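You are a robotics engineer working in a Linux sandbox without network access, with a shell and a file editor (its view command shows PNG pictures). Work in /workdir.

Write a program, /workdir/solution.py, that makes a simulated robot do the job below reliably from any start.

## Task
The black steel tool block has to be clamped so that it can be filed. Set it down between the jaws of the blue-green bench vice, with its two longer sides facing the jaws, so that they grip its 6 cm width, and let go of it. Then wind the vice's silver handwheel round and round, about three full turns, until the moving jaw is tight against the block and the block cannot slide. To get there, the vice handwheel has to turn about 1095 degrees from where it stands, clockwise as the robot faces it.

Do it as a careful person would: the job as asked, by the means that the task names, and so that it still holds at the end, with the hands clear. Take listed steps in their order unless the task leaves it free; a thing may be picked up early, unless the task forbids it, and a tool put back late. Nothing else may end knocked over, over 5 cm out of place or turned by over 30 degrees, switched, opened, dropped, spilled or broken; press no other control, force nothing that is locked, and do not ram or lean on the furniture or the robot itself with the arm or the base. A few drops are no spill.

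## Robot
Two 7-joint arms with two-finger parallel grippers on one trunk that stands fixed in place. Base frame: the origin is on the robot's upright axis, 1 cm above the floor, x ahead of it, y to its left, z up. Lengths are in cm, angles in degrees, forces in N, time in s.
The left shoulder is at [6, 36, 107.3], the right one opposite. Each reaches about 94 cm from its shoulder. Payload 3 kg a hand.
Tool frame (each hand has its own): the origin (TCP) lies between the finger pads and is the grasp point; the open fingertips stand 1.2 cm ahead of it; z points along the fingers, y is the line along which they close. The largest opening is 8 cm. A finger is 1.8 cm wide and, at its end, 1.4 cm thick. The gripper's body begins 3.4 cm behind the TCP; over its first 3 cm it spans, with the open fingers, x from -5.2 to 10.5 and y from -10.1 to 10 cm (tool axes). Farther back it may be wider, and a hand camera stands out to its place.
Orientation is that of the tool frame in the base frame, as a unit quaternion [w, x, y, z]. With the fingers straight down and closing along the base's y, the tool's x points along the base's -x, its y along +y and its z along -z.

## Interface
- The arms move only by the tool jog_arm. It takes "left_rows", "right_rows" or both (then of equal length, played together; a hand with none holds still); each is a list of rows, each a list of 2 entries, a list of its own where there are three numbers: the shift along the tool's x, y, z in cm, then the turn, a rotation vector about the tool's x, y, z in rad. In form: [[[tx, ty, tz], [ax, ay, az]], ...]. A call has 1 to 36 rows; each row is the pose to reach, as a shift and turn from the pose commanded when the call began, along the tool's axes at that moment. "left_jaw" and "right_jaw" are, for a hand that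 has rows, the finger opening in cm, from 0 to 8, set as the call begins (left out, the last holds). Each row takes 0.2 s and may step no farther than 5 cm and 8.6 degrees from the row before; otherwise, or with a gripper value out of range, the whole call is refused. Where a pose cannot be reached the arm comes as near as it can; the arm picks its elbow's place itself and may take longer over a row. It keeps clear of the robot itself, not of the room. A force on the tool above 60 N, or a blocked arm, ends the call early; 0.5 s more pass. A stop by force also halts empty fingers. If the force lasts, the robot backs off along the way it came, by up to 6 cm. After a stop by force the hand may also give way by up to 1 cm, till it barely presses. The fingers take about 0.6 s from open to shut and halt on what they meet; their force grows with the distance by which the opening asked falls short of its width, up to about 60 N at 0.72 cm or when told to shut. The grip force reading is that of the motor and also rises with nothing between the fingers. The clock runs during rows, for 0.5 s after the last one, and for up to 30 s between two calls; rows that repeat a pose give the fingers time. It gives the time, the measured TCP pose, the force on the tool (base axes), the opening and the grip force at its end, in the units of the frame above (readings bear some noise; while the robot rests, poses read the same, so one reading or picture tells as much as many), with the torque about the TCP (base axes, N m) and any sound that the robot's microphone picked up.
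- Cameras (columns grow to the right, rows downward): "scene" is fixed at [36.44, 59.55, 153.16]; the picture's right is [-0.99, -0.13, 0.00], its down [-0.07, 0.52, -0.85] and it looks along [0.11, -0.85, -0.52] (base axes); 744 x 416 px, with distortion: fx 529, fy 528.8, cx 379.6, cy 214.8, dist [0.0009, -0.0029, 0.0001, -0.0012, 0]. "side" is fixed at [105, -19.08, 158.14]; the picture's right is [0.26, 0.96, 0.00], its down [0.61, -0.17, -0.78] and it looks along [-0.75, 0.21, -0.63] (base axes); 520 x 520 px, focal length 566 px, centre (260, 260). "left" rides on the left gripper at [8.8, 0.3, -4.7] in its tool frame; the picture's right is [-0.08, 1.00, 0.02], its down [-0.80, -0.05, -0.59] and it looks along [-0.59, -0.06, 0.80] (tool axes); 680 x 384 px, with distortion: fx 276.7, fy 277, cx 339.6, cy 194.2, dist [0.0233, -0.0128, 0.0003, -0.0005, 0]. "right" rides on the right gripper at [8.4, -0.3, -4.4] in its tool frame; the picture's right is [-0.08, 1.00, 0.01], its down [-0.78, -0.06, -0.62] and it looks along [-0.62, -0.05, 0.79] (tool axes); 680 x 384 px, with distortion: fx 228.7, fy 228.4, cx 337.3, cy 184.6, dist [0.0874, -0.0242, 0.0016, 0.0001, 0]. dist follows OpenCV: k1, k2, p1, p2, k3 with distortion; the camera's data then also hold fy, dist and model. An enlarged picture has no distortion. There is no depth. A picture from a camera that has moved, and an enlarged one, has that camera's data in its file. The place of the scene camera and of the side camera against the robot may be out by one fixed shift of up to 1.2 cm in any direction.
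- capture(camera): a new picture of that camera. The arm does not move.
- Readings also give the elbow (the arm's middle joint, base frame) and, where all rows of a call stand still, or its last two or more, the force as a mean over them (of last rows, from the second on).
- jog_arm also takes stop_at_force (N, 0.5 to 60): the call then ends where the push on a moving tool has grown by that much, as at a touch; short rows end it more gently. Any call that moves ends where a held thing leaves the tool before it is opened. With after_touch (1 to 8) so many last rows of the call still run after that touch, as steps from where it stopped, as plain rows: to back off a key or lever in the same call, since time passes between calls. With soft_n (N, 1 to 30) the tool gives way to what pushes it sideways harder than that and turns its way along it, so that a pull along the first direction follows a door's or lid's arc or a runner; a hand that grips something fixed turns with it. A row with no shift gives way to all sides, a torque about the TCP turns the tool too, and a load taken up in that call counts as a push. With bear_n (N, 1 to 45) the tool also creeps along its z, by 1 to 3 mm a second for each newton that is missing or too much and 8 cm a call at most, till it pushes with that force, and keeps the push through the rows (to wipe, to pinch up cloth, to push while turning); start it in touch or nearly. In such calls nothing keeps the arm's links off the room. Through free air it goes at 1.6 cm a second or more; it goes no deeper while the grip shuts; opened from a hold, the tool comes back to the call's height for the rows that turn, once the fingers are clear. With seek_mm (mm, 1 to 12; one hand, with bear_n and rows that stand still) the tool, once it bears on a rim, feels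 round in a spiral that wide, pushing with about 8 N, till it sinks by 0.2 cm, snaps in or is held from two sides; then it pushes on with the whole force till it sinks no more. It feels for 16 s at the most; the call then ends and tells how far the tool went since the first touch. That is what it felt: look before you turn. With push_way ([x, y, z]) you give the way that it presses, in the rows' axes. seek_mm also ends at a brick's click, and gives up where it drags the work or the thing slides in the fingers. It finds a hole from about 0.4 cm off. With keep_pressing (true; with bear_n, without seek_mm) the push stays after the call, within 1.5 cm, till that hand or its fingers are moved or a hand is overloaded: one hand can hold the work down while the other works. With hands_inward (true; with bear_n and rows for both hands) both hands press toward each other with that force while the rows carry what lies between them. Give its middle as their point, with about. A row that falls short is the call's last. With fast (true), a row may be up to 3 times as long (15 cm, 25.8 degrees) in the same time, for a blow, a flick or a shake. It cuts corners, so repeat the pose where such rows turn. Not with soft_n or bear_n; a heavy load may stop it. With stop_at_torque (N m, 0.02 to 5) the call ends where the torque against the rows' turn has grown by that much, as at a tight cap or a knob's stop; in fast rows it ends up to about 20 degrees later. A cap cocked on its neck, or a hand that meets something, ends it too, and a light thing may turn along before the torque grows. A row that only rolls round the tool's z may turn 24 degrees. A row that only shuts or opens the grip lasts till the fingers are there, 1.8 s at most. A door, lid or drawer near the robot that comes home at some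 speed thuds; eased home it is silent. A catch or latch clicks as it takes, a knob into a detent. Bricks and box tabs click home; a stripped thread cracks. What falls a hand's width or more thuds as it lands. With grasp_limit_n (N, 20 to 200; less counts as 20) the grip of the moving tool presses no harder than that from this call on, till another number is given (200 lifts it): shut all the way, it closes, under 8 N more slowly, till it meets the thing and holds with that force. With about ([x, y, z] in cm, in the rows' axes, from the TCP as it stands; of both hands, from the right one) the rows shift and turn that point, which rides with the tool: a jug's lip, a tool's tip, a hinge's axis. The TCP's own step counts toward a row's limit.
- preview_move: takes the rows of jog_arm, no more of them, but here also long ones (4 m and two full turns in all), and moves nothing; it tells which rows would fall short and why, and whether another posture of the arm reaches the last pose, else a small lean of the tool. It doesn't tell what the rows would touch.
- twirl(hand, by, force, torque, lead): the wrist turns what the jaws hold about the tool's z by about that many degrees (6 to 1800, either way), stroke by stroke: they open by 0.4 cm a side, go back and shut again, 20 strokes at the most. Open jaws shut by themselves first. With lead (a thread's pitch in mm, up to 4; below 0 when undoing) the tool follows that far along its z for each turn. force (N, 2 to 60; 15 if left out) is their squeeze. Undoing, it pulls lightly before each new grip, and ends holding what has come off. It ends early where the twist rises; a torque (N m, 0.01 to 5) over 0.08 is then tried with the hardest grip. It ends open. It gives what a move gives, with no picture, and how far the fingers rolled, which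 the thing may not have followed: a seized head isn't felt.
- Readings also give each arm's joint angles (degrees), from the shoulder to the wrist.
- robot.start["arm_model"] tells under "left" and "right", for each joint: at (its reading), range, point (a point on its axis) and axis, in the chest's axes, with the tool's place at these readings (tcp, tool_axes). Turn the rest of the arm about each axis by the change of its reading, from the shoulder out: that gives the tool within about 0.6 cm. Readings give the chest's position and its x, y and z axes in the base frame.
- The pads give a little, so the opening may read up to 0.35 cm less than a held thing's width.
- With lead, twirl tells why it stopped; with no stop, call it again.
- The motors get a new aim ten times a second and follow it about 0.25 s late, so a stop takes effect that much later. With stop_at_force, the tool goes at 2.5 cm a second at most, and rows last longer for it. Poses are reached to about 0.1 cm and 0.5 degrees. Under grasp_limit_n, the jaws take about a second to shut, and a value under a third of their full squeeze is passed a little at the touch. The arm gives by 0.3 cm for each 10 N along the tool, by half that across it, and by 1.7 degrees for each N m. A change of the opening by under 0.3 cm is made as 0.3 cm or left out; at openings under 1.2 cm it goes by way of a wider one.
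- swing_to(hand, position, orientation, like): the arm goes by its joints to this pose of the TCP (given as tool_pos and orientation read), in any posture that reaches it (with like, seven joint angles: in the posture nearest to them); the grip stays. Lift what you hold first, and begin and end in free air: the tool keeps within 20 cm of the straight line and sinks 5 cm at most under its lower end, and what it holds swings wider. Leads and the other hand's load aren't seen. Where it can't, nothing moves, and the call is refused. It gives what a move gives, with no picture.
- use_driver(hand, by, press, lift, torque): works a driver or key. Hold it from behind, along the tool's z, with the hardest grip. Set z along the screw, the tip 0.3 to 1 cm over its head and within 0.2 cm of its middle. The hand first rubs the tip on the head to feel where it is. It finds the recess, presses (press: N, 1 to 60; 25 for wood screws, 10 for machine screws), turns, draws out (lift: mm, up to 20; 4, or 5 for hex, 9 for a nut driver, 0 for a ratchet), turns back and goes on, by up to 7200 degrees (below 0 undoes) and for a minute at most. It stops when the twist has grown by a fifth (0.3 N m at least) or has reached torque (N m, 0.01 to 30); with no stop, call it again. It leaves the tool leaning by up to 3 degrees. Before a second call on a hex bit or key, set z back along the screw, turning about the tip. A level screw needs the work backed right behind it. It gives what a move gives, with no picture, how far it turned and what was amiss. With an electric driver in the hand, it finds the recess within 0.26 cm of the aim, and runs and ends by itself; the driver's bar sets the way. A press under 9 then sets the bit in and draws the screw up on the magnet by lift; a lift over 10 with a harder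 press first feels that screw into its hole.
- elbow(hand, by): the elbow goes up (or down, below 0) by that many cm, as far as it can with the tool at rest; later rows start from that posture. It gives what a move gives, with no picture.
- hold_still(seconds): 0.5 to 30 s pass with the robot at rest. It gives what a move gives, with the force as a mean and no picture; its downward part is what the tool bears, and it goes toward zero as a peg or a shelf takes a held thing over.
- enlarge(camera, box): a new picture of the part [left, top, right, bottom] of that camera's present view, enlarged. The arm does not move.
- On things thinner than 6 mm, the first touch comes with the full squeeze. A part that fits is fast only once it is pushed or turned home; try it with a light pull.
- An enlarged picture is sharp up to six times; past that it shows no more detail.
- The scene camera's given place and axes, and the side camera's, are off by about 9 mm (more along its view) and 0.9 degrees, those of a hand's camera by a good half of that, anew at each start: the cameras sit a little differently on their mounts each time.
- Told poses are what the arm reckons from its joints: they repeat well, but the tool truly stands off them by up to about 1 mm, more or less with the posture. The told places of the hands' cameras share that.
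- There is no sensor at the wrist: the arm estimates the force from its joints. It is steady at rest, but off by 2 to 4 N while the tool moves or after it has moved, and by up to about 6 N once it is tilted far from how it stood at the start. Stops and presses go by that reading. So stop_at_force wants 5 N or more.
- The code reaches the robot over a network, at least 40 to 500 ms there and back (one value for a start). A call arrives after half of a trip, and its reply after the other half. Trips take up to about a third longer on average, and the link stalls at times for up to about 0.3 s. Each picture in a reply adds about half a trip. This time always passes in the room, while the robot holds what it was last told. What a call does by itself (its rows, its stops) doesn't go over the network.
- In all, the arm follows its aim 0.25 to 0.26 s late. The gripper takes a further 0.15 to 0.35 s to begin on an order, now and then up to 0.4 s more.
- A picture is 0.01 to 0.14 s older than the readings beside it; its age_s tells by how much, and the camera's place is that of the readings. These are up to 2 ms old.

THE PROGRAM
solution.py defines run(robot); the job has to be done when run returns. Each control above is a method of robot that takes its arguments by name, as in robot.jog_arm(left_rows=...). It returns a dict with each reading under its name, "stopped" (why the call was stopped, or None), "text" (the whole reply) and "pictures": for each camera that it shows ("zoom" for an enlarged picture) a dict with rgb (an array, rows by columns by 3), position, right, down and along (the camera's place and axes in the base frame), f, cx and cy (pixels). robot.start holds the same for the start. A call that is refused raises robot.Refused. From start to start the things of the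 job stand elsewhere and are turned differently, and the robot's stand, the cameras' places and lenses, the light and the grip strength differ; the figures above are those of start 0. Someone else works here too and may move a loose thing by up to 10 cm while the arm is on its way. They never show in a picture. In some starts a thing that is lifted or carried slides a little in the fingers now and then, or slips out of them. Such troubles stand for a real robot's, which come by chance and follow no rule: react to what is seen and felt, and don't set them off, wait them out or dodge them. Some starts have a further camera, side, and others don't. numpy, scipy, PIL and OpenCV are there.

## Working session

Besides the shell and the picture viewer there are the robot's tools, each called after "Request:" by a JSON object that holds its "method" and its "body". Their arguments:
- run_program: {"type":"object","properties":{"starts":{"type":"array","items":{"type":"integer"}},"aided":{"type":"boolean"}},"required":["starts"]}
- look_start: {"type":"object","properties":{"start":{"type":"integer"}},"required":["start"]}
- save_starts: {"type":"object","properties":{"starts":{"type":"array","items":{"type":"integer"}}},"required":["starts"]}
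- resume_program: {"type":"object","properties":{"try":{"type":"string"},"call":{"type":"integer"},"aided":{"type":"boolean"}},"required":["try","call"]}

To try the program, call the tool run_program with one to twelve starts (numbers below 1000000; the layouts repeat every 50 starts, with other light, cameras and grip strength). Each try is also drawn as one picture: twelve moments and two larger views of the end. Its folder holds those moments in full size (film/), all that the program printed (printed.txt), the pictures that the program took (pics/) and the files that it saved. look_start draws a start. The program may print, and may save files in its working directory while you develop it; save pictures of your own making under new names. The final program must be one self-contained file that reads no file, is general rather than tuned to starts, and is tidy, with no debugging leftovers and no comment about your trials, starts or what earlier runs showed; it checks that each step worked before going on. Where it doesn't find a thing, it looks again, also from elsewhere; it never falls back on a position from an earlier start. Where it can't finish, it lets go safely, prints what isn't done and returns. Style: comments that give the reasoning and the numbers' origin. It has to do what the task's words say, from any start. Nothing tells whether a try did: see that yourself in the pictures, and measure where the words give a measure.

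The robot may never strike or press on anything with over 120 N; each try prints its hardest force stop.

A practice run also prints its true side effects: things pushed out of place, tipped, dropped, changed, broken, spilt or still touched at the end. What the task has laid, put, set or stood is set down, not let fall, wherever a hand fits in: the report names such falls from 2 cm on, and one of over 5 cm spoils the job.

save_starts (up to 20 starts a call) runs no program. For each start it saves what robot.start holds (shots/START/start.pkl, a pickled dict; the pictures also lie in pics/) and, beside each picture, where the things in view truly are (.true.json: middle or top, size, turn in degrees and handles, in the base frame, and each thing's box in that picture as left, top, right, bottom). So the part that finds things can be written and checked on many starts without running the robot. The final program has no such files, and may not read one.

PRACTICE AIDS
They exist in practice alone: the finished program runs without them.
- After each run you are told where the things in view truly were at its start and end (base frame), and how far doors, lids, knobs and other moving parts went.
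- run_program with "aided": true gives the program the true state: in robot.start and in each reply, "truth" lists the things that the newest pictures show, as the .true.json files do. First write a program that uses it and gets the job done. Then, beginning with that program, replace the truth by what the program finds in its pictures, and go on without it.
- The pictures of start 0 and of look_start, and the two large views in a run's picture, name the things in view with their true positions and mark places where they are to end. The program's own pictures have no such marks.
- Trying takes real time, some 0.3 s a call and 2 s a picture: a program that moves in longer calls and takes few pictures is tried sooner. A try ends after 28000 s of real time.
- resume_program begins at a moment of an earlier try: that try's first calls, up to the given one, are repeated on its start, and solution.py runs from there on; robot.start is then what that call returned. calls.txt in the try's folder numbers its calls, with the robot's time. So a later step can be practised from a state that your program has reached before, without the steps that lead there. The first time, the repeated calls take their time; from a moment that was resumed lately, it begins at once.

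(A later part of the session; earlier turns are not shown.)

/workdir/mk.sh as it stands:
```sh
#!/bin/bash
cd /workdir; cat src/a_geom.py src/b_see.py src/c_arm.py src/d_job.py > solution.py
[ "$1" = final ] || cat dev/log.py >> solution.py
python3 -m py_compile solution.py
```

```bash
cd /workdir && cat src/c_arm.py
```

```text
# ------------------------------------------------------------------ the arms

# Points on the hand in the tool frame: the body, the lump on its -x side, the camera on its
# stalk, and the outsides of the fingers as they stand open round the boss.
HAND = np.vstack([grid((-2.5, 0, 2.5), np.linspace(-10.1, 10.1, 11), (-3.4, -7, -10.5)),
                  grid([-5.2], (-2.5, 0, 2.5), (-3.4, -7.5)),
                  grid((7, 11.5), (-2, 2), (-3.4, -8)),
                  grid([0], (-4.4, 4.4), [-0.5]), grid([0], (-5.5, 5.5), [-2.5])])
# Balls (place in the tool frame, radius) round the wrist and the hand.
WRIST_BALLS = np.array([(0, 0, -25, 5.5), (0, 0, -18, 5), (0, 0, -12, 5), (0, 7, -7, 3.5),
                        (0, -7, -7, 3.5), (9, 0, -6, 2.5)])
SHELF = (-21, -50, 0), (14.5, 50, 74)  # the trunk's shelf, which carries the arms
COLUMN_RADIUS = 7.5  # of an arm between the shelf and its shoulder


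def rotate(matrices, vectors):
    return np.einsum("...ij,...j->...i", matrices, vectors)


def angle_about(axis, a, b):
    """The turn about the axis that takes a toward b."""
    sine, cosine = np.cross(a, b) @ axis, np.sum(a * b, -1) - (a @ axis) * (b @ axis)
    return np.degrees(np.arctan2(sine, cosine))


def two_turns(outer, inner, a, b, branch):
    """Turns about two axes, square to each other, that take a to b, and whether they exist."""
    along_outer, along_inner = b @ outer, a @ inner
    rest = np.sum(a * a, -1) - along_outer ** 2 - along_inner ** 2
    halfway = (np.outer(along_outer, outer) + np.outer(along_inner, inner)
               + np.outer(branch * np.sqrt(np.abs(rest)), np.cross(outer, inner)))
    return angle_about(outer, halfway, b), angle_about(inner, a, halfway), rest >= 0


def hand_axes(yaw, pitch):
    """The hand pointing down, leant about its closing line (above 0 the camera rises), then
    turned about the upright."""
    return rot_z(yaw) @ rot_y(pitch) @ DOWN


def hand_clearance(pose, vice):
    """The least distance from the hand and wrist to the room."""
    position, axes = pose
    wrist = vice.room_distance(position + WRIST_BALLS[:3, :3] @ axes.T) - WRIST_BALLS[:3, 3]
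    return min(vice.room_distance(position + HAND @ axes.T).min(), wrist.min())


def raised(pose, height):
    return pose[0] + height * UP, pose[1]


def ranked(options):
    """The things of (merit, thing) pairs, best first."""
    return [thing for _, thing in sorted(options, key=lambda option: -option[0])]


class Linkage:
    """One arm's joints, from robot.start["arm_model"]: which postures reach a pose, how easily."""

    def __init__(self, start, hand):
        model = start["arm_model"][hand]
        chest, origin = np.array(start["chest axes"]), np.array(start["chest position"])
        self.rest = np.array(model["at"])
        self.low, self.high = np.array(model["range"]).T
        self.points = origin + np.array(model["point"]) @ chest
        self.axes = np.array(model["axis"]) @ chest
        self.axes /= length(self.axes)[:, None]
        self.tcp = origin + np.array(model["tcp"]) @ chest
        self.tool = (np.array(model["tool_axes"]) @ chest).T
        self.shoulder = self.points[0]

    def postures(self, pose):
        """All postures that reach the pose, with the last joint in steps of 4 degrees. That
        joint fixes the wrist; the wrist's distance gives the elbow, and the rest follows."""
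        def spin(joint, angles):
            return turn(np.outer(angles, self.axes[joint]))

        last, wrist_branch, shoulder_branch = grid(
            np.arange(self.low[6] + 2, self.high[6], 4), (1, -1), (1, -1)).T
        shoulder, elbow, wrist, flange = self.points[[0, 3, 4, 6]]
        d7 = last - self.rest[6]
        whole = pose[1] @ self.tool.T
        six = whole @ spin(6, -d7)
        goal = pose[0] + whole @ (flange - self.tcp) + six @ (wrist - flange)
        upper, fore = length(shoulder - elbow), length(wrist - elbow)
        cosine = (upper ** 2 + fore ** 2 - length(goal - shoulder) ** 2) / (2 * upper * fore)
        bend = angle_about(self.axes[3], shoulder - elbow, wrist - elbow)
        d4 = np.sign(bend) * np.degrees(np.arccos(np.clip(cosine, -1, 1))) - bend
        d5, d6, wrist_ok = two_turns(
            self.axes[4], self.axes[5], rotate(six.transpose(0, 2, 1), shoulder - goal),
            (shoulder - elbow) @ spin(3, d4) + elbow - wrist, wrist_branch)
        three = six @ spin(5, -d6) @ spin(4, -d5) @ spin(3, -d4)
        d1, d2, shoulder_ok = two_turns(
            self.axes[0], self.axes[1], np.tile(self.axes[2], (len(d7), 1)), three @ self.axes[2],
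            shoulder_branch)
        d3 = angle_about(self.axes[2], self.axes[3],
                         spin(1, -d2) @ spin(0, -d1) @ three @ self.axes[3])
        middle = (self.low + self.high) / 2
        joints = middle + wrap(self.rest + np.c_[d1, d2, d3, d4, d5, d6, d7] - middle)
        in_range = np.all((joints > self.low) & (joints < self.high), 1)
        return joints[(np.abs(cosine) < 1) & wrist_ok & shoulder_ok & in_range]

    def balls(self, joints):
        """Centres (per posture) and radii of balls that cover the arm; five for the elbow and
        forearm, then WRIST_BALLS."""
        forearm = (self.points[3] - self.points[4]) @ self.axes[4] * self.axes[4]
        centres = np.vstack([self.points[3], self.points[4] + np.outer((0.9, 0.6, 0.3, 0), forearm),
                             self.tcp + WRIST_BALLS[:, :3] @ self.tool.T])
        centres = np.tile(centres, (len(joints), 1, 1))
        for joint in range(6, -1, -1):
            spin = turn(np.outer(joints[:, joint] - self.rest[joint], self.axes[joint]))
            moved = centres[:, 5 if joint > 3 else 0:]
            moved[:] = self.points[joint] + rotate(spin[:, None], moved - self.points[joint])
        return centres, np.r_[7.5, 6.5, 6.5, 7, 7, WRIST_BALLS[:, 3]]

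    def ease(self, pose, vice):
        """How easily the pose is held (1 with room to spare in every way, 0 only just, below 0
        not at all), and in which posture."""
        joints = self.postures(pose)
        if not len(joints):
            return -1.0, self.rest
        centres, radii = self.balls(joints)
        own = [box_distance(centres, *SHELF)]
        for shoulder in (self.shoulder, self.shoulder * [1, -1, 1]):
            own.append(box_distance(centres, shoulder * [1, 1, 0], shoulder) - COLUMN_RADIUS)
        spare = [np.minimum(joints - self.low, self.high - joints).min(1) / 25,
                 (joints[:, 3] - 27) / 30,  # the elbow's offsets make 27 degrees the full stretch
                 (np.min(own, 0) - radii).min(1) / 5,
                 (vice.room_distance(centres[:, :5]) - radii[:5]).min(1) / 8]
        # Straight moves from the usual elbow-up posture don't lead to much rolled links.
        rolled = np.abs(joints[:, [2, 4]]) / 100
        ease = np.minimum(np.min(spare, 0), 1) * (1 - 0.1 * np.sum(rolled ** 3, 1))
        return ease.max(), joints[ease.argmax()]


class Arm:
    """Moves one hand through poses in the base frame."""

    def __init__(self, robot, hand):
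        self.robot, self.hand = robot, hand
        self.side = 1 if hand == "left" else -1
        self.linkage = Linkage(robot.start, hand)
        self.reply = robot.start
        self.pose = self.measured  # the commanded pose, which rows are reckoned from
        self.calibrated = False  # whether its camera's mounting error is known
        picture = robot.start["pictures"][hand]
        self.camera = (picture["position"] - self.pose[0]) @ self.pose[1]
        # A line of sight a little over the picture's middle, clear of the fingers.
        self.sight = (np.array(picture["along"]) - 0.15 * np.array(picture["down"])) @ self.pose[1]

    @property
    def measured(self):
        return tool_pose(self.reply, self.hand)

    def reading(self, name):
        return np.array(self.reply[f"{self.hand}_{name}"])

    def take_bearings(self):
        """At the edge of its reach the robot shortens rows without a word. A hand at rest in free
        air is within 0.1 cm of its commanded pose, so that shows it."""
        if length(self.measured[0] - self.pose[0]) > 0.12:
            self.pose = self.measured

    def rows(self, poses):
        position, axes = self.pose
        rows, last = [], np.zeros(3)
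        for goal, goal_axes in poses:
            vector = turn_vector(axes.T @ goal_axes)
            if length(vector - last) > 180:  # past half a turn, keep counting the same way round
                vector *= 1 - 360 / length(vector)
            rows.append([((goal - position) @ axes).tolist(), np.radians(vector).tolist()])
            last = vector
        return {self.hand + "_rows": rows}

    def follow(self, poses, jaw=None, **options):
        """Pass through the poses, a row each. False if the move was stopped or fell short."""
        if jaw is not None:
            options[self.hand + "_jaw"] = float(jaw)
        for first in range(0, len(poses), 36):
            part = poses[first:first + 36]
            self.reply = self.robot.jog_arm(**self.rows(part), **options)
            if self.reply["stopped"] or "out of reach" in self.reply["text"]:
                self.pose = self.measured
                return False
            self.pose = part[-1]
        return True

    def can_follow(self, path, then):
        """Ask the robot about a path, thinned out to fit one call, and the poses that follow."""
        poses = [*path[::-1][::len(path) // (36 - len(then)) + 1][::-1], *then]
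        return "fall short" not in self.robot.preview_move(**self.rows(poses))["text"]

    def lean_and_yaw(self, pose, last_joint):
        """Split an orientation into a lean from straight down and a yaw. The yaw is counted as
        the last joint counts it, so that no turn goes through that joint's stop."""
        position, axes = pose
        lean = np.cross(-UP, axes[:, 2])
        lean *= np.degrees(np.arctan2(length(lean), -axes[2, 2])) / max(length(lean), 1e-9)
        expected = bearing(position - self.linkage.shoulder) + self.side * last_joint
        return lean, expected + wrap(bearing(turn(-lean) @ -axes[:, 0]) - expected)

    def path(self, goal, via, step, last_joint=None):
        """Rows from here through the points `via` to the goal, turning evenly on the way: the
        shorter way round, or else the way that brings the last joint near to `last_joint`."""
        lean, yaw = self.lean_and_yaw(self.pose, self.reading("joint angles")[6])
        end_lean, end_yaw = self.lean_and_yaw(goal, last_joint or 0)
        if last_joint is None:
            end_yaw = yaw + wrap(end_yaw - yaw)
        # The lean swings round with the yaw if it then changes less: a load stays level so.
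        swing = min((0, end_yaw - yaw), key=lambda angle: length(rot_z(angle) @ lean - end_lean))
        change = rot_z(-swing) @ end_lean - lean
        points = np.array([self.pose[0], *via, goal[0]])
        gone = np.r_[0, np.cumsum(length(np.diff(points, axis=0)) + 1e-6)]
        count = int(max(gone[-1] / step, (length(change) + abs(end_yaw - yaw)) / 8)) + 1
        return [(np.array([np.interp(share * gone[-1], gone, axis) for axis in points.T]),
                 turn(rot_z(share * swing) @ (lean + share * change))
                 @ hand_axes(yaw + share * (end_yaw - yaw), 0))
                for share in np.arange(1, count + 1) / count]

    def move(self, goal, step=2.0, **options):
        return self.follow(self.path(goal, [], step), **options)

    def grip(self, opening, **options):
        """Set the fingers and give the opening that they come to."""
        self.follow([self.pose], jaw=opening, **options)
        return float(self.reading("gripper_width"))

    def travel(self, goal, vice, step=3.0, then=(), **options):
        """Go to a pose through free air: straight if that is clear and within reach, else by
        the shortest detour (higher, back from the bench, or away from the cabinet) that is.
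        The way decides the arm's posture, so it must also suit the poses that come `then`."""
        self.take_bearings()
        here, there = self.pose[0], goal[0]
        shifts = grid((0, -10, -22), (0, 10, 22), (0, 8, 18))[1:] @ vice.axes.T
        detours = [[]] + [[here + share * (there - here) + shift]
                          for shift in shifts for share in (0, 0.5, 1)]
        detours.sort(key=lambda via: length(np.diff([here, *via, there], axis=0)).sum())
        needed = min(3, hand_clearance(self.pose, vice) - 0.2, hand_clearance(goal, vice) - 0.2)
        last_joint = self.linkage.ease(goal, vice)[1][6]
        paths = (self.path(goal, via, step, way) for via in detours for way in (last_joint, None))
        clear = (path for path in paths if all(hand_clearance(p, vice) > needed for p in path))
        for path in itertools.islice(clear, 24):
            if self.can_follow(path, then):
                # The repeated pose lets the arm settle before a picture is taken.
                if not self.follow(path + path[-1:], **options):
                    reason = self.reply["stopped"] or "out of reach"
                    raise Setback(f"the {self.hand} arm did not get through ({reason})")
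                return self.take_bearings()
        raise Setback(f"the {self.hand} arm has no clear way to {np.round(there)}")

    def travel_to_any(self, goals, vice, **options):
        """Go to the first of the five best goals that there is a way to."""
        for goal in goals[:4]:
            with suppress(Setback):
                return self.travel(goal, vice, **options)
        return self.travel(goals[4], vice, **options)

    def view_poses(self, target, swivel, pitch, vice):
        """Poses from which the camera sees the target 25 cm off. Best are easy ones near to that
        with this pitch which is swivelled so far outward from the arm's own direction."""
        ahead = bearing(target - self.linkage.shoulder)
        options = []
        for yaw, lean in grid(swivel + np.array([0, -20, 20, -40, 40]), range(pitch, -46, -15)):
            axes = hand_axes(ahead + self.side * yaw, lean)
            pose = target - axes @ (self.camera + 25 * self.sight), axes
            ease = min(self.linkage.ease(pose, vice)[0], hand_clearance(pose, vice) / 6, 0.7)
            options.append((ease - 0.003 * (abs(yaw - swivel) + abs(lean - pitch)), pose))
        return ranked(options)
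```

```bash
cd /workdir && sed -n 1,420p src/d_job.py
```

```text
# ------------------------------------------------------------------ the job

LIFT = JAW_TOP + 1.2  # the height over the bench at which the block's foot is carried
RESTING = [1, 1, 0.1, 0.2, 0.2, 8]  # how unsure a standing block's pose is: shifts, then turns
HANGING = [0.3, 0.3, 0.5, 3, 3, 3]  # the same for one in the fingers
OFF_WHEEL = 9  # so far from the screw's axis, the fingers are 3 cm clear of the peg's circle
PEG_GRIP = -18.4  # where the peg is held: the pads are wholly on it, the hand clears the wheel
PAD_MIDDLE = 0.25  # the pads hold it from 1 cm behind the TCP to 1.5 cm ahead
# Close views of the vice, as (swivel, pitch) of the hand. They differ in both, for only a turning
# hand tells its camera's mounting error from the vice's place.
SURVEY = ((-45, 0), (55, 0), (0, 25))
# Where to look for the block, as a point of the vice frame and a swivel: the vice and the bench
# beside it, each from two sides, as the vice may hide it from one.
SEARCH = [((0, 3, 6), 40), ((-2, 16, 3), 0), ((-2, 28, 3), -40), ((0, 3, 6), -30),
          ((8, 18, 3), 20), ((-4, 16, 3), 60)]
STIFFNESS = 30  # N for each cm that the arm gives, at its stiffest
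TIGHT = 46  # push on the peg that counts as tight: a firm hand, yet under the robot's 60 N stop
FULL_WIND = 1095  # the wheel's turn till it is tight, as the task gives it


def boss_grasp(block, facet, pitch, scale):
    """The hand closing on two flats of the boss, with the fingertips 3 mm over the body. Held
    there, the fingers stay above the vice's jaws."""
    tip = 1.2 * np.cos(np.radians(pitch)) + 0.9 * abs(np.sin(np.radians(pitch)))
    foot, axes = block
    return (foot + (scale * BODY_TOP + 0.3 + tip) * axes[:, 2],
            axes @ hand_axes(22.5 + 45 * facet, pitch))


def peg_grasp(vice, wheel, roll, lean, offset=0.0):
    """The hand on the peg at this angle of the wheel. It leans off the screw's axis by `lean`,
    toward the side `roll` degrees clockwise from the top, and stands `offset` to that side.
    Its closing line is square to the screw, and its camera is on the side away from the wheel."""
    across = rot_x(wheel) @ (CRANK * UP) + rot_x(roll) @ ((PAD_MIDDLE + offset) * UP)
    along = PEG_GRIP - 0.04 * max(lean - 45, 0)  # more lean brings the hand's body to the wheel
    return (vice.at(across + [along, 0, SCREW_HEIGHT]),
            vice.axes @ rot_x(roll) @ hand_axes(0, lean - 90))


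class Stroke:
    """The part of a turn that is cranked with one grip, from the angle `wheel` on.

    The peg is fixed in the wheel, so between the pads of a hand that doesn't turn it rolls along
    the pad that presses harder. Counted from the hand's side of the wheel, it changes to the outer
    pad about 45 degrees into each half turn, where friction takes over the push; on the inner one
    it would wedge. So the hand rolls with it, and runs a little inside the peg's circle. Three
    strokes to a half turn keep the roll within 30 degrees, 5 mm, of the pads' middle.
    """

    INWARD = 0.3  # more than the 2 mm by which the hand's place against the screw may be out

    def __init__(self, vice, wheel, roll, lean):
        self.vice, self.begin, self.roll, self.lean = vice, wheel, roll, lean
        soonest = wheel + 12  # a shorter rest joins the next stroke
        self.end = soonest + min((roll + end - soonest) % 180 for end in (30, 100, 150))
        rolled = self.rolled(np.arange(wheel, self.end + 15))  # with room for overrun and creep
        self.middle = (rolled.max() + rolled.min()) / 2

    def rolled(self, wheel):
        return -PEG_RADIUS * np.radians(np.abs(wrap(wheel - self.roll - 45)))

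    def pose(self, wheel):
        offset = self.rolled(wheel) - self.middle
        position, axes = peg_grasp(self.vice, wheel, self.roll, self.lean, offset)
        return position + self.INWARD * np.sin(np.radians(wheel - self.roll)) * axes[:, 1], axes

    def heading(self, wheel):
        ahead = self.pose(wheel + 1)[0] - self.pose(wheel)[0]
        return ahead / length(ahead)

    def wheel_at(self, position):
        """The wheel's angle, told from where the hand truly is."""
        return min(np.arange(self.begin - 10, self.end + 20),
                   key=lambda wheel: length(self.pose(wheel)[0] - position))


class Job:
    def __init__(self, robot):
        self.robot = robot
        self.arms = [Arm(robot, hand) for hand in HANDS]
        self.mounts = {camera: np.zeros(6) for camera in robot.start["pictures"]}
        self.vice = None
        self.vice_views = []  # the pictures that the vice is fitted to
        self.wheel_views = []  # those of them taken since the wheel was last touched
        self.arm = None  # the arm at work
        self.loaded = False  # whether the block has been set down between the jaws
        self.unwound = None  # the vice as it stood when the hand first came to the wheel
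        self.times_tight = 0  # how often the wheel has been felt to come tight
        self.tried = []  # the plans so far; after a setback, others are preferred

    def do(self):
        """Load the vice and wind it. After a setback, go on from what is then seen."""
        self.locate_vice()
        views = self.vice_views
        for _ in range(25):
            try:
                if not self.loaded:
                    self.load(self.locate_block(views or self.look_round()))
                self.wind()
                return
            except (Setback, self.robot.Refused) as setback:
                print(f"Looking again, since {setback}.")
                views = None
        raise Setback("there were too many setbacks")

    # ---- looking

    def look(self, camera):
        picture = self.robot.capture(camera=camera)["pictures"][camera]
        return View(camera, picture, self.mounts[camera], self.arms[camera == "right"].reply)

    def look_round(self):
        return [self.look(camera) for camera in self.mounts]

    def look_at(self, target, swivel=0, pitch=15):
        """Take a close picture of a point of the vice frame with the hand at work."""
        arm, vice = self.arm, self.vice
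        arm.travel_to_any(arm.view_poses(vice.at(target), swivel, pitch, vice), vice, jaw=8)
        return self.look(arm.hand)

    def locate_vice(self):
        """Find the vice in the first pictures, or else after swivelling the hands in place."""
        start = self.robot.start
        views = [View(camera, picture, self.mounts[camera], start)
                 for camera, picture in start["pictures"].items()]
        self.vice = find_vice(views)
        for swivel in (-40, 80):
            if self.vice is None:
                for arm in self.arms:
                    position, axes = arm.pose
                    arm.move((position + [-4, 0, 2], rot_z(swivel) @ axes), stop_at_force=20)
                views += self.look_round()
                self.vice = find_vice(views)
        if self.vice is None:
            raise Setback("the vice was not found")
        self.vice_views, self.wheel_views = views, views.copy()
        self.vice = read_wheel_and_jaw(views, self.vice)

    def survey(self, target):
        """Take close views of a point of the vice, fit the vice and the camera anew, and give
        the views. One that can't be had is left out."""
        views = []
        for swivel, pitch in SURVEY:
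            try:
                view = self.look_at(target, swivel, pitch)
            except Setback:
                continue
            self.vice_views.append(view)
            self.wheel_views.append(view)
            self.vice = fit_vice(self.vice_views, self.vice, (14, 9, 6, 4, 3, 2))
            views.append(view)
        fixed = ~(PEG_CORNERS | SLIDING_CORNERS)
        views = [v for v in views if agreement([v], VICE, self.vice.corners(), part=fixed) > SEEN]
        if len(views) < 2:
            raise Setback(f"the {self.arm.hand} camera got no good views of the vice")
        self.arm.calibrated = True
        return views

    def locate_block(self, views):
        """Find the block in these pictures, or else by close looks with either hand."""
        spots = spot_block(views, self.vice)[:2]
        # 1.2 is a clear sight from two cameras. After three setbacks, even that is checked.
        if spots and spots[0][1] > 1.2 and len(self.tried) < 3:
            return spots[0][0]
        likely = [pose for pose, _ in spots]
        places = [(self.vice.local(foot) + BODY_TOP * UP, 0) for foot, _ in likely] + SEARCH
        bench = self.vice.at((0, 12, 0))
        nearest = ranked((-length(arm.linkage.shoulder - bench), arm) for arm in self.arms)
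        arms = sorted(nearest, key=lambda arm: arm is not self.arm)
        for arm, (target, swivel) in itertools.product(arms, places):
            with suppress(Setback):
                self.take_over(arm, arm.view_poses(self.vice.at(target), swivel, 15, self.vice)[:1])
                if not arm.calibrated:
                    self.survey((-4, 0, 7))
                block = self.see_block([self.look_at(target, swivel)], self.seat(False), *likely)
                if block is not None:
                    return block
        raise Setback("no upright block was seen on the bench or in the vice")

    def see_block(self, views, *expected):
        """The block's pose in close pictures: near a place where it is expected, or else
        elsewhere. None if it doesn't show."""
        fits = [fit_block(views, pose, self.vice, RESTING) for pose in expected]
        if max(share for _, share in fits) < SEEN + 0.1:  # in doubt, let other places compete
            fits += [fit_block(views, pose, self.vice, RESTING)
                     for pose, _ in spot_block(views, self.vice)]
        block, share = max(fits, key=lambda fitted: fitted[1])
        return block if share > SEEN else None

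    # ---- sharing the room between the arms

    def take_over(self, arm, poses):
        """Put an arm to work at these poses and round the vice: the other one makes room."""
        vice = self.vice
        views = [arm.view_poses(vice.at((-7, 0, 8)), *angles, vice)[0] for angles in SURVEY]
        postures = [arm.linkage.ease(pose, vice)[1] for pose in views + poses]
        self.park(self.arms[arm is self.arms[0]], *arm.linkage.balls(np.array(postures)))
        self.arm = arm

    def park(self, arm, centres, radii):
        """Swing an idle arm about its shoulder, no farther than leaves 12 cm to these balls."""
        def gap(joints):
            own, own_radii = arm.linkage.balls(joints[None])
            return (length(centres[:, :, None] - own[0]) - radii[:, None] - own_radii).min()

        if gap(arm.reading("joint angles")) > 12:
            return
        options = []
        for outward, reach, height in grid(range(-30, 106, 15), (33, 45), (20, 35, 48)):
            yaw = arm.side * outward
            pose = arm.linkage.shoulder + rot_z(yaw) @ [reach, 0, height], hand_axes(yaw, 0)
            ease, joints = arm.linkage.ease(pose, self.vice)
            merit = min(2 * ease, gap(joints) / 12, hand_clearance(pose, self.vice) / 8, 1)
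            options.append((merit - 0.002 * length(pose[0] - arm.pose[0]), pose))
        arm.travel_to_any(ranked(options), self.vice, step=4)

    # ---- putting the block into the vice

    def seat(self, flipped):
        """The block's pose in the middle of the gap, longer sides to the jaws."""
        vice = self.vice
        return vice.at((vice.travel / 2, 0, BED)), rot_z(vice.yaw + (-90 if flipped else 90))

    def gate(self, block, flipped):
        """Where the carried block is turned square: in line with the gap and beside the vice,
        whose base it clears from y = 10 on."""
        aside = min(self.vice.local(block[0])[1], 11)
        return self.vice.at((0, aside, LIFT)), self.seat(flipped)[1]

    def is_seated(self, block):
        """On the bed, wholly between the jaws, and so nearly square that they will align it."""
        x, y, z = self.vice.local(block[0])
        square = abs(askew(block, self.seat(False))) < 8
        return square and abs(x) < 1.4 and abs(y) < 1.3 and abs(z - BED) < 0.6

    def load(self, block):
        """Bring the block from where it stands into the vice, and let go of it."""
        arm, facet, pitch, flipped = self.plan_carry(block)
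        ends = [boss_grasp(place, facet, pitch, self.vice.scale)
                for place in (block, self.seat(flipped))]
        place = self.vice.local(block[0])  # calibrating moves the block along with the vice
        home = None
        try:
            self.take_over(arm, ends + [raised(pose, LIFT) for pose in ends])
            if not arm.calibrated:
                self.survey((-4, 0, 7))
            block = self.pick_up((self.vice.at(place), block[1]), facet, pitch)
            home = arm.pose
            self.carry(block, flipped)
            home, self.loaded = None, True
        except Setback:
            if home is None or self.holds_block(arm):  # a slip is not the plan's fault
                self.tried.append((arm, facet))
            raise
        finally:
            self.let_go(arm, home)

    def plan_carry(self, block):
        """Choose the arm, the boss's facet, the hand's pitch and the way round for the block
        that leave most to spare all the way, with little lean and little turning."""
        vice, options = self.vice, []
        for arm, pitch in itertools.product(self.arms, (0, -12, 15, 30, 45)):
            def rate(place, facet):
                pose = boss_grasp(place, facet, pitch, vice.scale)
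                low, joints = arm.linkage.ease(pose, vice)
                rise = (LIFT - vice.local(place[0])[2]) * vice.scale
                high = arm.linkage.ease(raised(pose, rise), vice)[0]
                return min(low, high, hand_clearance(pose, vice), 0.85), joints[6]

            picks, gates, puts = ([rate(place, facet) for facet in range(8)]
                                  for place in (block, self.gate(block, False), self.seat(False)))
            now = arm.reading("joint angles")[6]
            for facet, flipped in itertools.product(range(8), (False, True)):
                last = (facet + 4 * flipped) % 8
                eases, (begin, _, end) = zip(picks[facet], gates[last], puts[last])
                cost = 0.004 * abs(pitch) + 0.001 * abs(end - begin) + 0.0005 * abs(begin - now)
                merit = min(eases) * (1 - cost + 0.2 * (arm is self.arm))
                merit *= 0.7 ** self.tried.count((arm, facet))
                options.append((merit, (arm, facet, pitch, flipped)))
        merit, plan = max(options, key=lambda option: option[0])
        if merit <= 0:
            raise Setback("neither arm reaches both the block and the vice")
        return plan

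    def pick_up(self, block, facet, pitch):
        """Take the block by its boss and give its pose as gripped. It is looked at at each stage
        of the way down, since someone may move it meanwhile."""
        arm, scale = self.arm, self.vice.scale

        def look_again(leeway):
            seen = self.see_block([self.look(arm.hand)], block)
            if seen is None or not alike(seen, block, leeway):
                raise Setback("the block is not where it was")
            return seen[0], rot_z(askew(seen, block)) @ block[1]

        arm.travel(raised(boss_grasp(block, facet, pitch, scale), LIFT), self.vice, jaw=8)
        block = look_again(2.5)
        # At 4 cm the fingertips are over the boss; they pass it with 1.3 cm to spare a side.
        for height, step, leeway in ((4, 2.0, 1.0), (0, 0.5, 0.5)):
            if not arm.move(raised(boss_grasp(block, facet, pitch, scale), height), step,
                            jaw=BOSS_FLATS * scale + 2.6, stop_at_force=12):
                raise Setback("the hand was stopped on its way down to the block")
            block = look_again(leeway)
        arm.grip(0, grasp_limit_n=200)
        self.check_grip()
        return block

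    def holds_block(self, arm):
        # The pads give by up to 0.35 cm; over the corners the boss is 0.3 cm wider.
        fits = abs(arm.reading("gripper_width") - BOSS_FLATS * self.vice.scale) < 0.45
        return fits and arm.reading("gripper_force") > 10  # fingers that press give 20 N at least

    def check_grip(self):
        if not self.holds_block(self.arm):
            raise Setback("the block is not between the fingers")

    def carry(self, block, flipped):
        """Lift the gripped block, bring it over the gap and lower it till the bed bears it."""
        arm, vice = self.arm, self.vice
        seat = self.seat(flipped)

        def hand_for(goal):
            return goal[0] - goal[1] @ grip[1].T @ grip[0], goal[1] @ grip[1].T

        def held():
            position, axes = arm.measured
            return position + axes @ grip[0], axes @ grip[1]

        def grip_on(pose):
            position, axes = arm.measured
            return (pose[0] - position) @ axes, axes.T @ pose[1]

        grip = grip_on(block)
        over_seat = raised(seat, (LIFT - BED) * vice.scale)
        arm.move(raised(arm.pose, over_seat[0][2] - block[0][2]), 1.5)
        self.check_grip()
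        # It comes in along the gap in one go, so that it hangs over edges as little as it can.
        for place, step in ((self.gate(block, flipped), 2), (over_seat, 4)):
            arm.travel(hand_for(place), vice, step)
            self.check_grip()
        # The block may have slid in the fingers: see how it hangs, and aim with that.
        hanging, share = fit_block([self.look(arm.hand)], held(), vice, HANGING)
        if share > SEEN:
            grip = grip_on(hanging)
        arm.move(hand_for(over_seat))
        self.check_grip()
        if arm.move(hand_for(raised(seat, 0.7)), 0.5, stop_at_force=9):
            arm.move(hand_for(raised(seat, -1)), 0.15, stop_at_force=9)
        self.check_grip()
        if held()[0][2] - seat[0][2] > 1.5:  # half the height of the jaws
            raise Setback("the block met something above the bed")

    def let_go(self, arm, home):
        """Open the hand and raise it. A block that isn't borne yet first goes back to where the
        hand took it (`home`)."""
        vice = self.vice
        if home is not None:
            height = vice.at((0, 0, LIFT + BOSS_TOP))[2]
            for pose, options in ((raised(arm.pose, height - arm.pose[0][2]), {}),
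                                  (raised(home, height - home[0][2]), {}),
                                  (raised(home, -1), {"step": 0.3, "stop_at_force": 9})):
                if self.holds_block(arm):
                    arm.move(pose, **options)
        arm.grip(BOSS_FLATS * vice.scale + 2.6)
        rise = (LIFT + BOSS_TOP + 2 - vice.local(arm.pose[0])[2]) * vice.scale
        if rise > 0:
            arm.move(raised(arm.pose, rise))

    # ---- winding

    def wind(self):
        """Crank the handwheel till it is tight, let go, and see that the moving jaw stands at
        the block, so that it was the block that stopped it."""
        roll, lean = self.approach_wheel()
        self.unwound = self.unwound or self.vice
        self.wheel_views, hitch = [], None
        try:
            self.crank(roll, lean)
            self.times_tight += 1
        except Setback as setback:
            hitch = setback
        finally:
            self.leave_wheel(roll)
        self.inspect_vice()
        # Short of the task's figure, it only counts as tight if a second grip finds it so, too.
        if self.turned() < FULL_WIND and (hitch or self.times_tight < 2):
            raise hitch or Setback("the handwheel came tight early")
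        if abs(self.vice.travel - SLACK) > PITCH / 3:
            raise Setback("the moving jaw does not stand at the block")

    def turned(self):
        """How far the wheel is seen to have turned: the jaw counts the turns, the peg the rest."""
        roughly = 360 * (self.vice.travel - self.unwound.travel) / PITCH
        return roughly + wrap(self.vice.wheel - self.unwound.wheel - roughly)

    def leave_wheel(self, roll):
        """Ease off the push, open the hand and draw it out to its side of the wheel."""
        arm, side = self.arm, rot_x(roll) @ UP
        for _ in range(3):
            arm.move((arm.pose[0] + arm.reading("force") / STIFFNESS, arm.pose[1]))
        arm.grip(4.5)
        arm.take_bearings()
        place = self.vice.local(arm.pose[0])
        way = (OFF_WHEEL - (place - SCREW_HEIGHT * UP) @ side) * side
        arm.move((self.vice.at(place + way), arm.pose[1]), 1.0)

    def inspect_vice(self):
        """See how wheel and jaw stand, and that the block is between the jaws."""
        views = self.survey((-10, 0, 8))
        self.vice = read_wheel_and_jaw(self.wheel_views, self.vice)
        block = self.see_block(views, self.seat(False))
        if block is None or not self.is_seated(block):
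            self.loaded = self.vice.travel > SLACK / 3  # only an open vice can be loaded anew
            raise Setback("the block is not seen in its place between the jaws")

    def plan_winding(self):
        """Ways (arm, roll, lean) to hold the peg all round its circle, best first: easy for the
        arm, from near the top, and with a pad square to the peg's way as the vice comes tight."""
        tight, options = (self.unwound or self.vice).wheel + FULL_WIND, []
        for plan in itertools.product(self.arms, range(-120, 121, 30), (45, 30, 60)):
```

```bash
cd /workdir && sed -n 420,540p src/d_job.py; cat dev/log.py; ls dev; ls runs | tail -20
```

```text
        for plan in itertools.product(self.arms, range(-120, 121, 30), (45, 30, 60)):
            arm, roll, lean = plan
            ease = min(arm.linkage.ease(peg_grasp(self.vice, wheel, roll, lean), self.vice)[0]
                       for wheel in range(0, 360, 60))
            slant = np.sin(np.radians(tight - roll))
            cost = 0.002 * abs(roll) + 0.01 * abs(lean - 45) + 0.5 * slant ** 2
            options.append((ease * (1 - cost) * 0.7 ** self.tried.count(plan), plan))
        plans = ranked(option for option in options if option[0] > 0)
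        return sorted(plans, key=lambda plan: plan[0] is not plans[0][0])  # change arms only once

    def approach_wheel(self):
        """Bring an open hand beside the wheel, in line with the peg, in the first way that the
        robot finds possible all round."""
        def poses(roll, lean):
            """Beside the wheel, and then round the peg's circle with 1 cm more to either side."""
            angles = self.vice.wheel + np.arange(0, 361, 30)
            toward = np.cos(np.radians(angles - roll))
            return [peg_grasp(self.vice, angle, roll, lean, offset) for angle, offset in
                    [(angles[0], OFF_WHEEL - PAD_MIDDLE - CRANK * toward[0]), *zip(angles, toward)]]

        inspected = False
        for arm, roll, lean in self.plan_winding():
            self.tried.append((arm, roll, lean))
            if not inspected or arm is not self.arm:
                self.take_over(arm, poses(roll, lean)[::3])
                self.inspect_vice()
                inspected = True
            beside, *circle = poses(roll, lean)
            try:
                arm.travel(beside, self.vice, step=2, then=circle, jaw=4.5)
            except Setback:
                continue
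            if arm.can_follow([], circle):  # asked again, from the posture that it truly came to
                return roll, lean
        raise Setback("no hand can follow the handwheel's peg")

    def crank(self, roll, lean):
        """Wind briskly while the jaw runs free, and then by feel till the vice is tight."""
        vice = self.vice
        wheel, free = vice.wheel, True
        if not self.arm.move(peg_grasp(vice, wheel, roll, lean), 0.5, stop_at_force=15):
            raise Setback("the hand was stopped on its way to the peg")
        near = wheel + 360 * (SLACK - vice.travel - 0.06) / PITCH  # the jaw is seen to 0.6 mm
        while wheel < near + 240:
            stroke = Stroke(vice, wheel, roll, lean)
            if free and wheel < near - 12:
                self.grip_peg(stroke, 20)  # the lightest grip there is, for the pads brake the peg
                wheel, free = self.sweep(stroke, min(stroke.end, near))
            else:
                # A push on one pad forces the fingers apart at twice their squeeze. Where no pad
                # lies square to the peg's way, friction has to carry it, which takes more.
                slant = np.sin(np.radians((stroke.begin + stroke.end) / 2 - roll))
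                self.grip_peg(stroke, 0.63 * TIGHT * (1 + slant ** 2))
                wheel, free = self.press_on(stroke)
                if not free:
                    return self.nip_up()
        raise Setback("the handwheel did not come tight")

    def grip_peg(self, stroke, force):
        """Grip the peg anew for a stroke."""
        arm = self.arm
        arm.follow([arm.measured], jaw=2 * PEG_RADIUS * self.vice.scale + 1.2)
        if not arm.move(stroke.pose(stroke.begin)):
            raise Setback("the hand did not get to its place on the peg")
        arm.grip(0, grasp_limit_n=float(force))
        self.check_peg()

    def check_peg(self):
        if abs(self.arm.reading("gripper_width") - 2 * PEG_RADIUS * self.vice.scale) > 0.4:
            raise Setback("the peg is not between the fingers")

    def sweep(self, stroke, end):
        """Crank to the angle `end`. Give the angle reached, and whether the wheel ran freely.
        The arm gives by 0.5 cm under the pads' drag, so it aims 7 degrees beyond."""
        angles = np.linspace(stroke.begin, end + 7, int((end - stroke.begin) / 7) + 3)[1:]
        free = self.arm.follow([stroke.pose(wheel) for wheel in angles], stop_at_force=35)
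        self.check_peg()
        wheel = stroke.wheel_at(self.arm.measured[0])
        return wheel, free and wheel > end - 12

    def press_on(self, stroke):
        """Push the peg on in small steps and read the force at rest, since a stop by force would
        back the hand off and undo the wheel. Give the angle reached, and whether it is free."""
        arm, wheel, push, across, progress = self.arm, stroke.begin, 0, 0, []
        while wheel < stroke.end - 4 and push < TIGHT:
            heading = stroke.heading(wheel)
            step = np.clip((TIGHT + 1 - push) / STIFFNESS, 0.1, 0.3) * heading
            # Giving way to half of the force across the peg's way keeps that small.
            moved = arm.move((arm.pose[0] + step + across / (2 * STIFFNESS), arm.pose[1]))
            self.check_peg()
            wheel, felt = stroke.wheel_at(arm.measured[0]), arm.reading("force")
            push = -felt @ heading
            across = felt + push * heading
            progress.append(wheel + push)  # each millimetre gains over a degree or a newton
            if not moved or (len(progress) > 4 and progress[-1] < progress[-5] + 2):
                raise Setback("the hand could not push the peg on")
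        return wheel, push < TIGHT

    def nip_up(self):
        """A last twist of the wrist about the peg, with the hardest grip: the pads' friction then
        adds to the torque, with no more force on the tool."""
        arm, screw = self.arm, self.vice.axes[:, 0]
        arm.grip(0, grasp_limit_n=200)
        arm.follow([(arm.pose[0], turn(angle * screw) @ arm.pose[1]) for angle in range(1, 9)])


def run(robot):
    job = Job(robot)
    try:
        job.do()
        print(f"The block is clamped; the handwheel has turned {job.turned():.0f} degrees.")
    except (Setback, robot.Refused) as reason:
        undone = "clamping the block" if job.loaded else "putting the block in and clamping it"
        print(f"Not done: {undone}, because {reason}.")


# ==== development wrapper (not part of the final program)
import pickle as _pk, sys as _sys
_run = run
import builtins as _bi
_LOGF = []
def print(*a):
    _LOGF.append(' '.join(str(x) for x in a))
    if not str(a[0]).startswith(('#', '  ')): _bi.print(*a)
class _Log:
    def __init__(s, r): s._r = r; s.start = r.start; s.Refused = r.Refused; s.rec = []; s.n = 0
    def __getattr__(s, name):
        def call(**k):
            out = getattr(s._r, name)(**k); s.n += 1
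            f = _sys._getframe(1); st = []
            while f and len(st) < 4: st.append(f.f_code.co_name); f = f.f_back
            st = '<'.join(x for x in st if x not in ('follow', '_follow', 'run', '<listcomp>', 'load', 'wind', 'do', 'g'))
            job = _JOB[0]
            if name == 'jog_arm':
                h = 'left' if 'left_rows' in k else 'right'
                extra = [l for l in out['text'].split('\n') if not l.startswith(('left_', 'right_', 'chest', 't:')) and 'joints allow' not in l]
                print(f"#{s.n} t{out['t']} {st} {h[0]} n{len(k[h+'_rows'])} p{out[h+'_tool_pos']} F{out[h+'_force']} w{out[h+'_gripper_width']}/{out[h+'_gripper_force']} q{[round(a) for a in out[h+'_joint angles']]}", *extra)
            elif name == 'preview_move':
                if 'short' in out['text']: print(f"#{s.n} preview {st}", out['text'][:260])
            elif name == 'capture':
                T = {t['name']: t for t in out.get('truth', [])}; b = T.get('tool block', {})
                s.rec.append((s.n, st, k['camera'], out, {c: m.copy() for c, m in job.mounts.items()}, None if job.vice is None else job.vice.values.copy(), {x: y for x, y in job.arms[k['camera'] == 'right'].reply.items() if x != 'pictures'}))
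                if k['camera'] in HANDS and T: print(f"#{s.n} capture {st} {k['camera']} TRUE block", b.get('centre'), b.get('yaw'), b.get('tilt'), 'wheel', T.get('vice handwheel', {}).get('now'))
            else: print(f"#{s.n} {name} {st}")
            return out
        return call
_JOB = []
_ji = Job.__init__
def _init(self, robot): _ji(self, robot); _JOB.append(self)
Job.__init__ = _init
def _show(x):
    if isinstance(x, Vice): return np.round(x.values, 3).tolist()
    if isinstance(x, Arm): return x.hand
    if isinstance(x, np.ndarray) and x.shape == (3, 3): return f"yaw{bearing(x[:,0]):.1f} tilt{np.degrees(np.arccos(min(1,x[2,2]))):.1f}"
    if isinstance(x, (np.ndarray, float, np.floating)): return np.round(np.asarray(x, float), 2).tolist()
    if isinstance(x, (list, tuple)): return [_show(y) for y in x[:4]]
    return x
def _trace(owner, name):
    f = owner[name] if isinstance(owner, dict) else getattr(owner, name)
    def g(*a, **k):
        r = f(*a, **k); print('   ', name, _show(r)); return r
    owner.__setitem__(name, g) if isinstance(owner, dict) else setattr(owner, name, g)
for _n in ('fit_vice', 'read_wheel_and_jaw', 'spot_block', 'fit_block'): _trace(globals(), _n)
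for _n in ('plan_carry', 'plan_winding', 'approach_wheel', 'sweep', 'press_on'): _trace(Job, _n)
_fo = Arm.follow
def _follow(self, poses, *a, **k):
    ok = _fo(self, poses, *a, **k); v = _JOB[0].vice
    if v is not None:
        _LOGF[-1] += f" |loc{np.round(v.local(self.measured[0]) - [0, 0, SCREW_HEIGHT], 2).tolist()} d{np.round((self.measured[0] - poses[-1][0]) @ v.axes, 2).tolist()} a{length(turn_vector(self.measured[1] @ poses[-1][1].T)):.1f} Fv{np.round(self.reading('force') @ v.axes).tolist()}"
    return ok
Arm.follow = _follow
def run(robot):
    r = _Log(robot)
    try: _run(r)
    finally:
        _pk.dump(r.rec, open('rec.pkl', 'wb')); open('log.txt', 'w').write('\n'.join(_LOGF) + '\n')
base.py
brief.py
cam.py
ed.py
exp_drop.py
exp_head.py
exp_lag.py
exp_lag2.py
exp_pad.py
exp_regrip.py
exp_stroke.py
final_036.py
final_038.py
fit0.py
kin.py
loc.sh
log.py
rec.py
slide.py
slips.py
src_v1
src_v2
src_v3
src_v4
t_blank.py
t_blk.py
t_dims.py
t_kin.py
t_peg.py
t_peg2.py
t_plan.py
t_see.py
t_see2.py
t_w7.py
036_start89
037_start118
038_start104
038_start109
038_start116
038_start119
038_start135
038_start168
038_start202
038_start257
039_start202
039_start257
040_start111
040_start202
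041_start252
041_start307
041_start357
042_start307
042_start407
042_start457
```

```bash
cd /workdir && ./mk.sh && cat >> solution.py <<'EOF'

_run2 = run
def run(robot):
    robot.start["pictures"].pop("side", None)
    _run2(robot)
EOF
python3 -m py_compile solution.py && echo ok
```

```text
ok
```

Request:
{"method": "run_program", "body": {"starts": [907,707,517,902]}}

```text
start 907: the program ran to its end; ended at 262 s after 260 calls; force stops 0; side effects: none; picture: runs/046_start907/film.png
truly, at the start (base frame, cm): tool block middle [43.2, -42.6, 93.8], turned -30.0 degrees; vice jaws top [35.0, -66.3, 96.6], turned -139.0 degrees; vice handwheel middle [24.3, -54.0, 98.8], turned to -0.0 degrees (shut 0.0, open 360.0); vice jaw middle [30.9, -61.6, 98.4], slid to -0.0 (shut -1.6, open 2.7); wire brush middle [59.8, -55.4, 92.8], turned -173.0 degrees; oilstone middle [59.5, -40.2, 91.8], turned -147.0 degrees
truly, at the end (base frame, cm): tool block middle [35.5, -67.1, 99.8], turned 41.0 degrees; vice jaws top [35.0, -66.3, 96.6], turned -139.0 degrees; vice handwheel middle [24.2, -54.1, 98.8], turned to 1099.3 degrees (shut 0.0, open 360.0); vice jaw middle [32.2, -63.1, 98.4], slid to 1.96 (shut -1.6, open 2.7); wire brush middle [59.8, -55.4, 92.8], turned -173.0 degrees; oilstone middle [59.5, -40.2, 91.8], turned -147.0 degrees
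truly, parts that move: vice handwheel turns from 0 (shut) to 360 (open) degrees: -0 at the start, -0 to 1099.4 on the way, 1099.3 at the end; vice jaw slides from -16 (shut) to 27 (open) mm: -0 at the start, -0 to 19.6 on the way, 19.6 at the end; finishing bench right drawer slides from 0 (shut) to 399 (open) mm: 0 at the start, 0 to 0 on the way, 0 at the end; wire wheel brush turns from 0 (shut) to 360 (open) degrees: 0 at the start, 0 to 0 on the way, 0 at the end
The block is clamped; the handwheel has turned 1098 degrees.

start 707: the program ran to its end; ended at 264 s after 269 calls; force stops 0; side effects: none; picture: runs/046_start707/film.png
truly, at the start (base frame, cm): tool block middle [43.2, -42.6, 93.8], turned -30.0 degrees; vice jaws top [35.0, -66.3, 96.6], turned -139.0 degrees; vice handwheel middle [24.3, -54.0, 98.8], turned to -0.0 degrees (shut 0.0, open 360.0); vice jaw middle [30.9, -61.6, 98.4], slid to -0.0 (shut -1.6, open 2.7); wire brush middle [59.8, -55.4, 92.8], turned -173.0 degrees; oilstone middle [59.5, -40.2, 91.8], turned -147.0 degrees
truly, at the end (base frame, cm): tool block middle [35.5, -67.1, 99.8], turned 41.0 degrees; vice jaws top [35.0, -66.3, 96.6], turned -139.0 degrees; vice handwheel middle [24.2, -54.1, 98.8], turned to 1099.8 degrees (shut 0.0, open 360.0); vice jaw middle [32.2, -63.1, 98.4], slid to 1.96 (shut -1.6, open 2.7); wire brush middle [59.8, -55.4, 92.8], turned -173.0 degrees; oilstone middle [59.5, -40.2, 91.8], turned -147.0 degrees
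truly, parts that move: vice handwheel turns from 0 (shut) to 360 (open) degrees: -0 at the start, -0 to 1100.1 on the way, 1099.8 at the end; vice jaw slides from -16 (shut) to 27 (open) mm: -0 at the start, -0 to 19.6 on the way, 19.6 at the end; finishing bench right drawer slides from 0 (shut) to 399 (open) mm: 0 at the start, 0 to 0 on the way, 0 at the end; wire wheel brush turns from 0 (shut) to 360 (open) degrees: 0 at the start, 0 to 0 on the way, 0 at the end
The block is clamped; the handwheel has turned 1099 degrees.

start 517: the program ran to its end; ended at 301 s after 154 calls; force stops 0; side effects: none; picture: runs/046_start517/film.png
truly, at the start (base frame, cm): tool block middle [54.8, 1.9, 81.9], turned 123.0 degrees; vice jaws top [66.5, -8.7, 84.4], turned -87.0 degrees; vice handwheel middle [52.2, -9.4, 86.3], turned to -0.0 degrees (shut 0.0, open 360.0); blast cabinet door middle [59.6, -54.4, 100.2], turned to 0.0 degrees (shut 0.0, open 110.0); vice jaw middle [61.1, -9.0, 86.0], slid to -0.0 (shut -1.4, open 2.3)
truly, at the end (base frame, cm): tool block middle [67.4, -8.6, 87.2], turned 93.0 degrees; vice jaws top [66.5, -8.7, 84.4], turned -87.0 degrees; vice handwheel middle [52.3, -9.6, 86.3], turned to 1102.1 degrees (shut 0.0, open 360.0); vice jaw middle [62.8, -8.9, 86.0], slid to 1.72 (shut -1.4, open 2.3); oilstone middle [65.0, 12.4, 80.1], turned -100.0 degrees; wire brush middle [77.0, 11.7, 81.0], turned -91.0 degrees; rusty hub middle [89.5, 1.0, 81.6], turned -173.0 degrees; blast cabinet door middle [59.6, -54.4, 100.2], turned to 0.0 degrees (shut 0.0, open 110.0); finishing bench right drawer middle [72.6, 9.5, 67.3], slid to 0.0 (shut 0.0, open 34.9); rusty hub middle [89.5, 10.4, 81.6], turned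 63.0 degrees
truly, parts that move: vice handwheel turns from 0 (shut) to 360 (open) degrees: -0 at the start, -0 to 1102.5 on the way, 1102.1 at the end; blast cabinet door turns from 0 (shut) to 110 (open) degrees: 0 at the start, 0 to 0 on the way, 0 at the end; vice jaw slides from -14 (shut) to 23 (open) mm: -0 at the start, -0 to 17.2 on the way, 17.2 at the end; finishing bench right drawer slides from 0 (shut) to 349 (open) mm: 0 at the start, 0 to 0 on the way, 0 at the end; wire wheel brush turns from 0 (shut) to 360 (open) degrees: 0 at the start, 0 to 0 on the way, 0 at the end
The block is clamped; the handwheel has turned 1102 degrees.

start 902: the program ran to its end; ended at 264 s after 161 calls; force stops 0; side effects: none; picture: runs/046_start902/film.png
truly, at the start (base frame, cm): tool block middle [50.5, 55.8, 93.0], turned 6.0 degrees; vice jaws top [61.5, 42.3, 95.8], turned -44.0 degrees; vice handwheel middle [50.3, 30.6, 98.0], turned to 0.0 degrees (shut 0.0, open 360.0); oilstone middle [32.0, 58.8, 91.0], turned -67.0 degrees; vice jaw middle [57.3, 37.9, 97.6], slid to 0.0 (shut -1.6, open 2.7)
truly, at the end (base frame, cm): tool block middle [62.2, 43.1, 99.0], turned -44.0 degrees; vice jaws top [61.5, 42.3, 95.8], turned -44.0 degrees; vice handwheel middle [50.4, 30.5, 98.0], turned to 1100.3 degrees (shut 0.0, open 360.0); vice jaw middle [58.6, 39.3, 97.6], slid to 1.96 (shut -1.6, open 2.7); oilstone middle [32.0, 58.8, 91.0], turned -67.0 degrees
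truly, parts that move: vice handwheel turns from 0 (shut) to 360 (open) degrees: 0 at the start, -0.7 to 1100.4 on the way, 1100.3 at the end; vice jaw slides from -16 (shut) to 27 (open) mm: 0 at the start, 0 to 19.6 on the way, 19.6 at the end; finishing bench right drawer slides from 0 (shut) to 397 (open) mm: 0 at the start, 0 to 0 on the way, 0 at the end; wire wheel brush turns from 0 (shut) to 360 (open) degrees: 0 at the start, 0 to 0 on the way, 0 at the end
The block is clamped; the handwheel has turned 1100 degrees.
```

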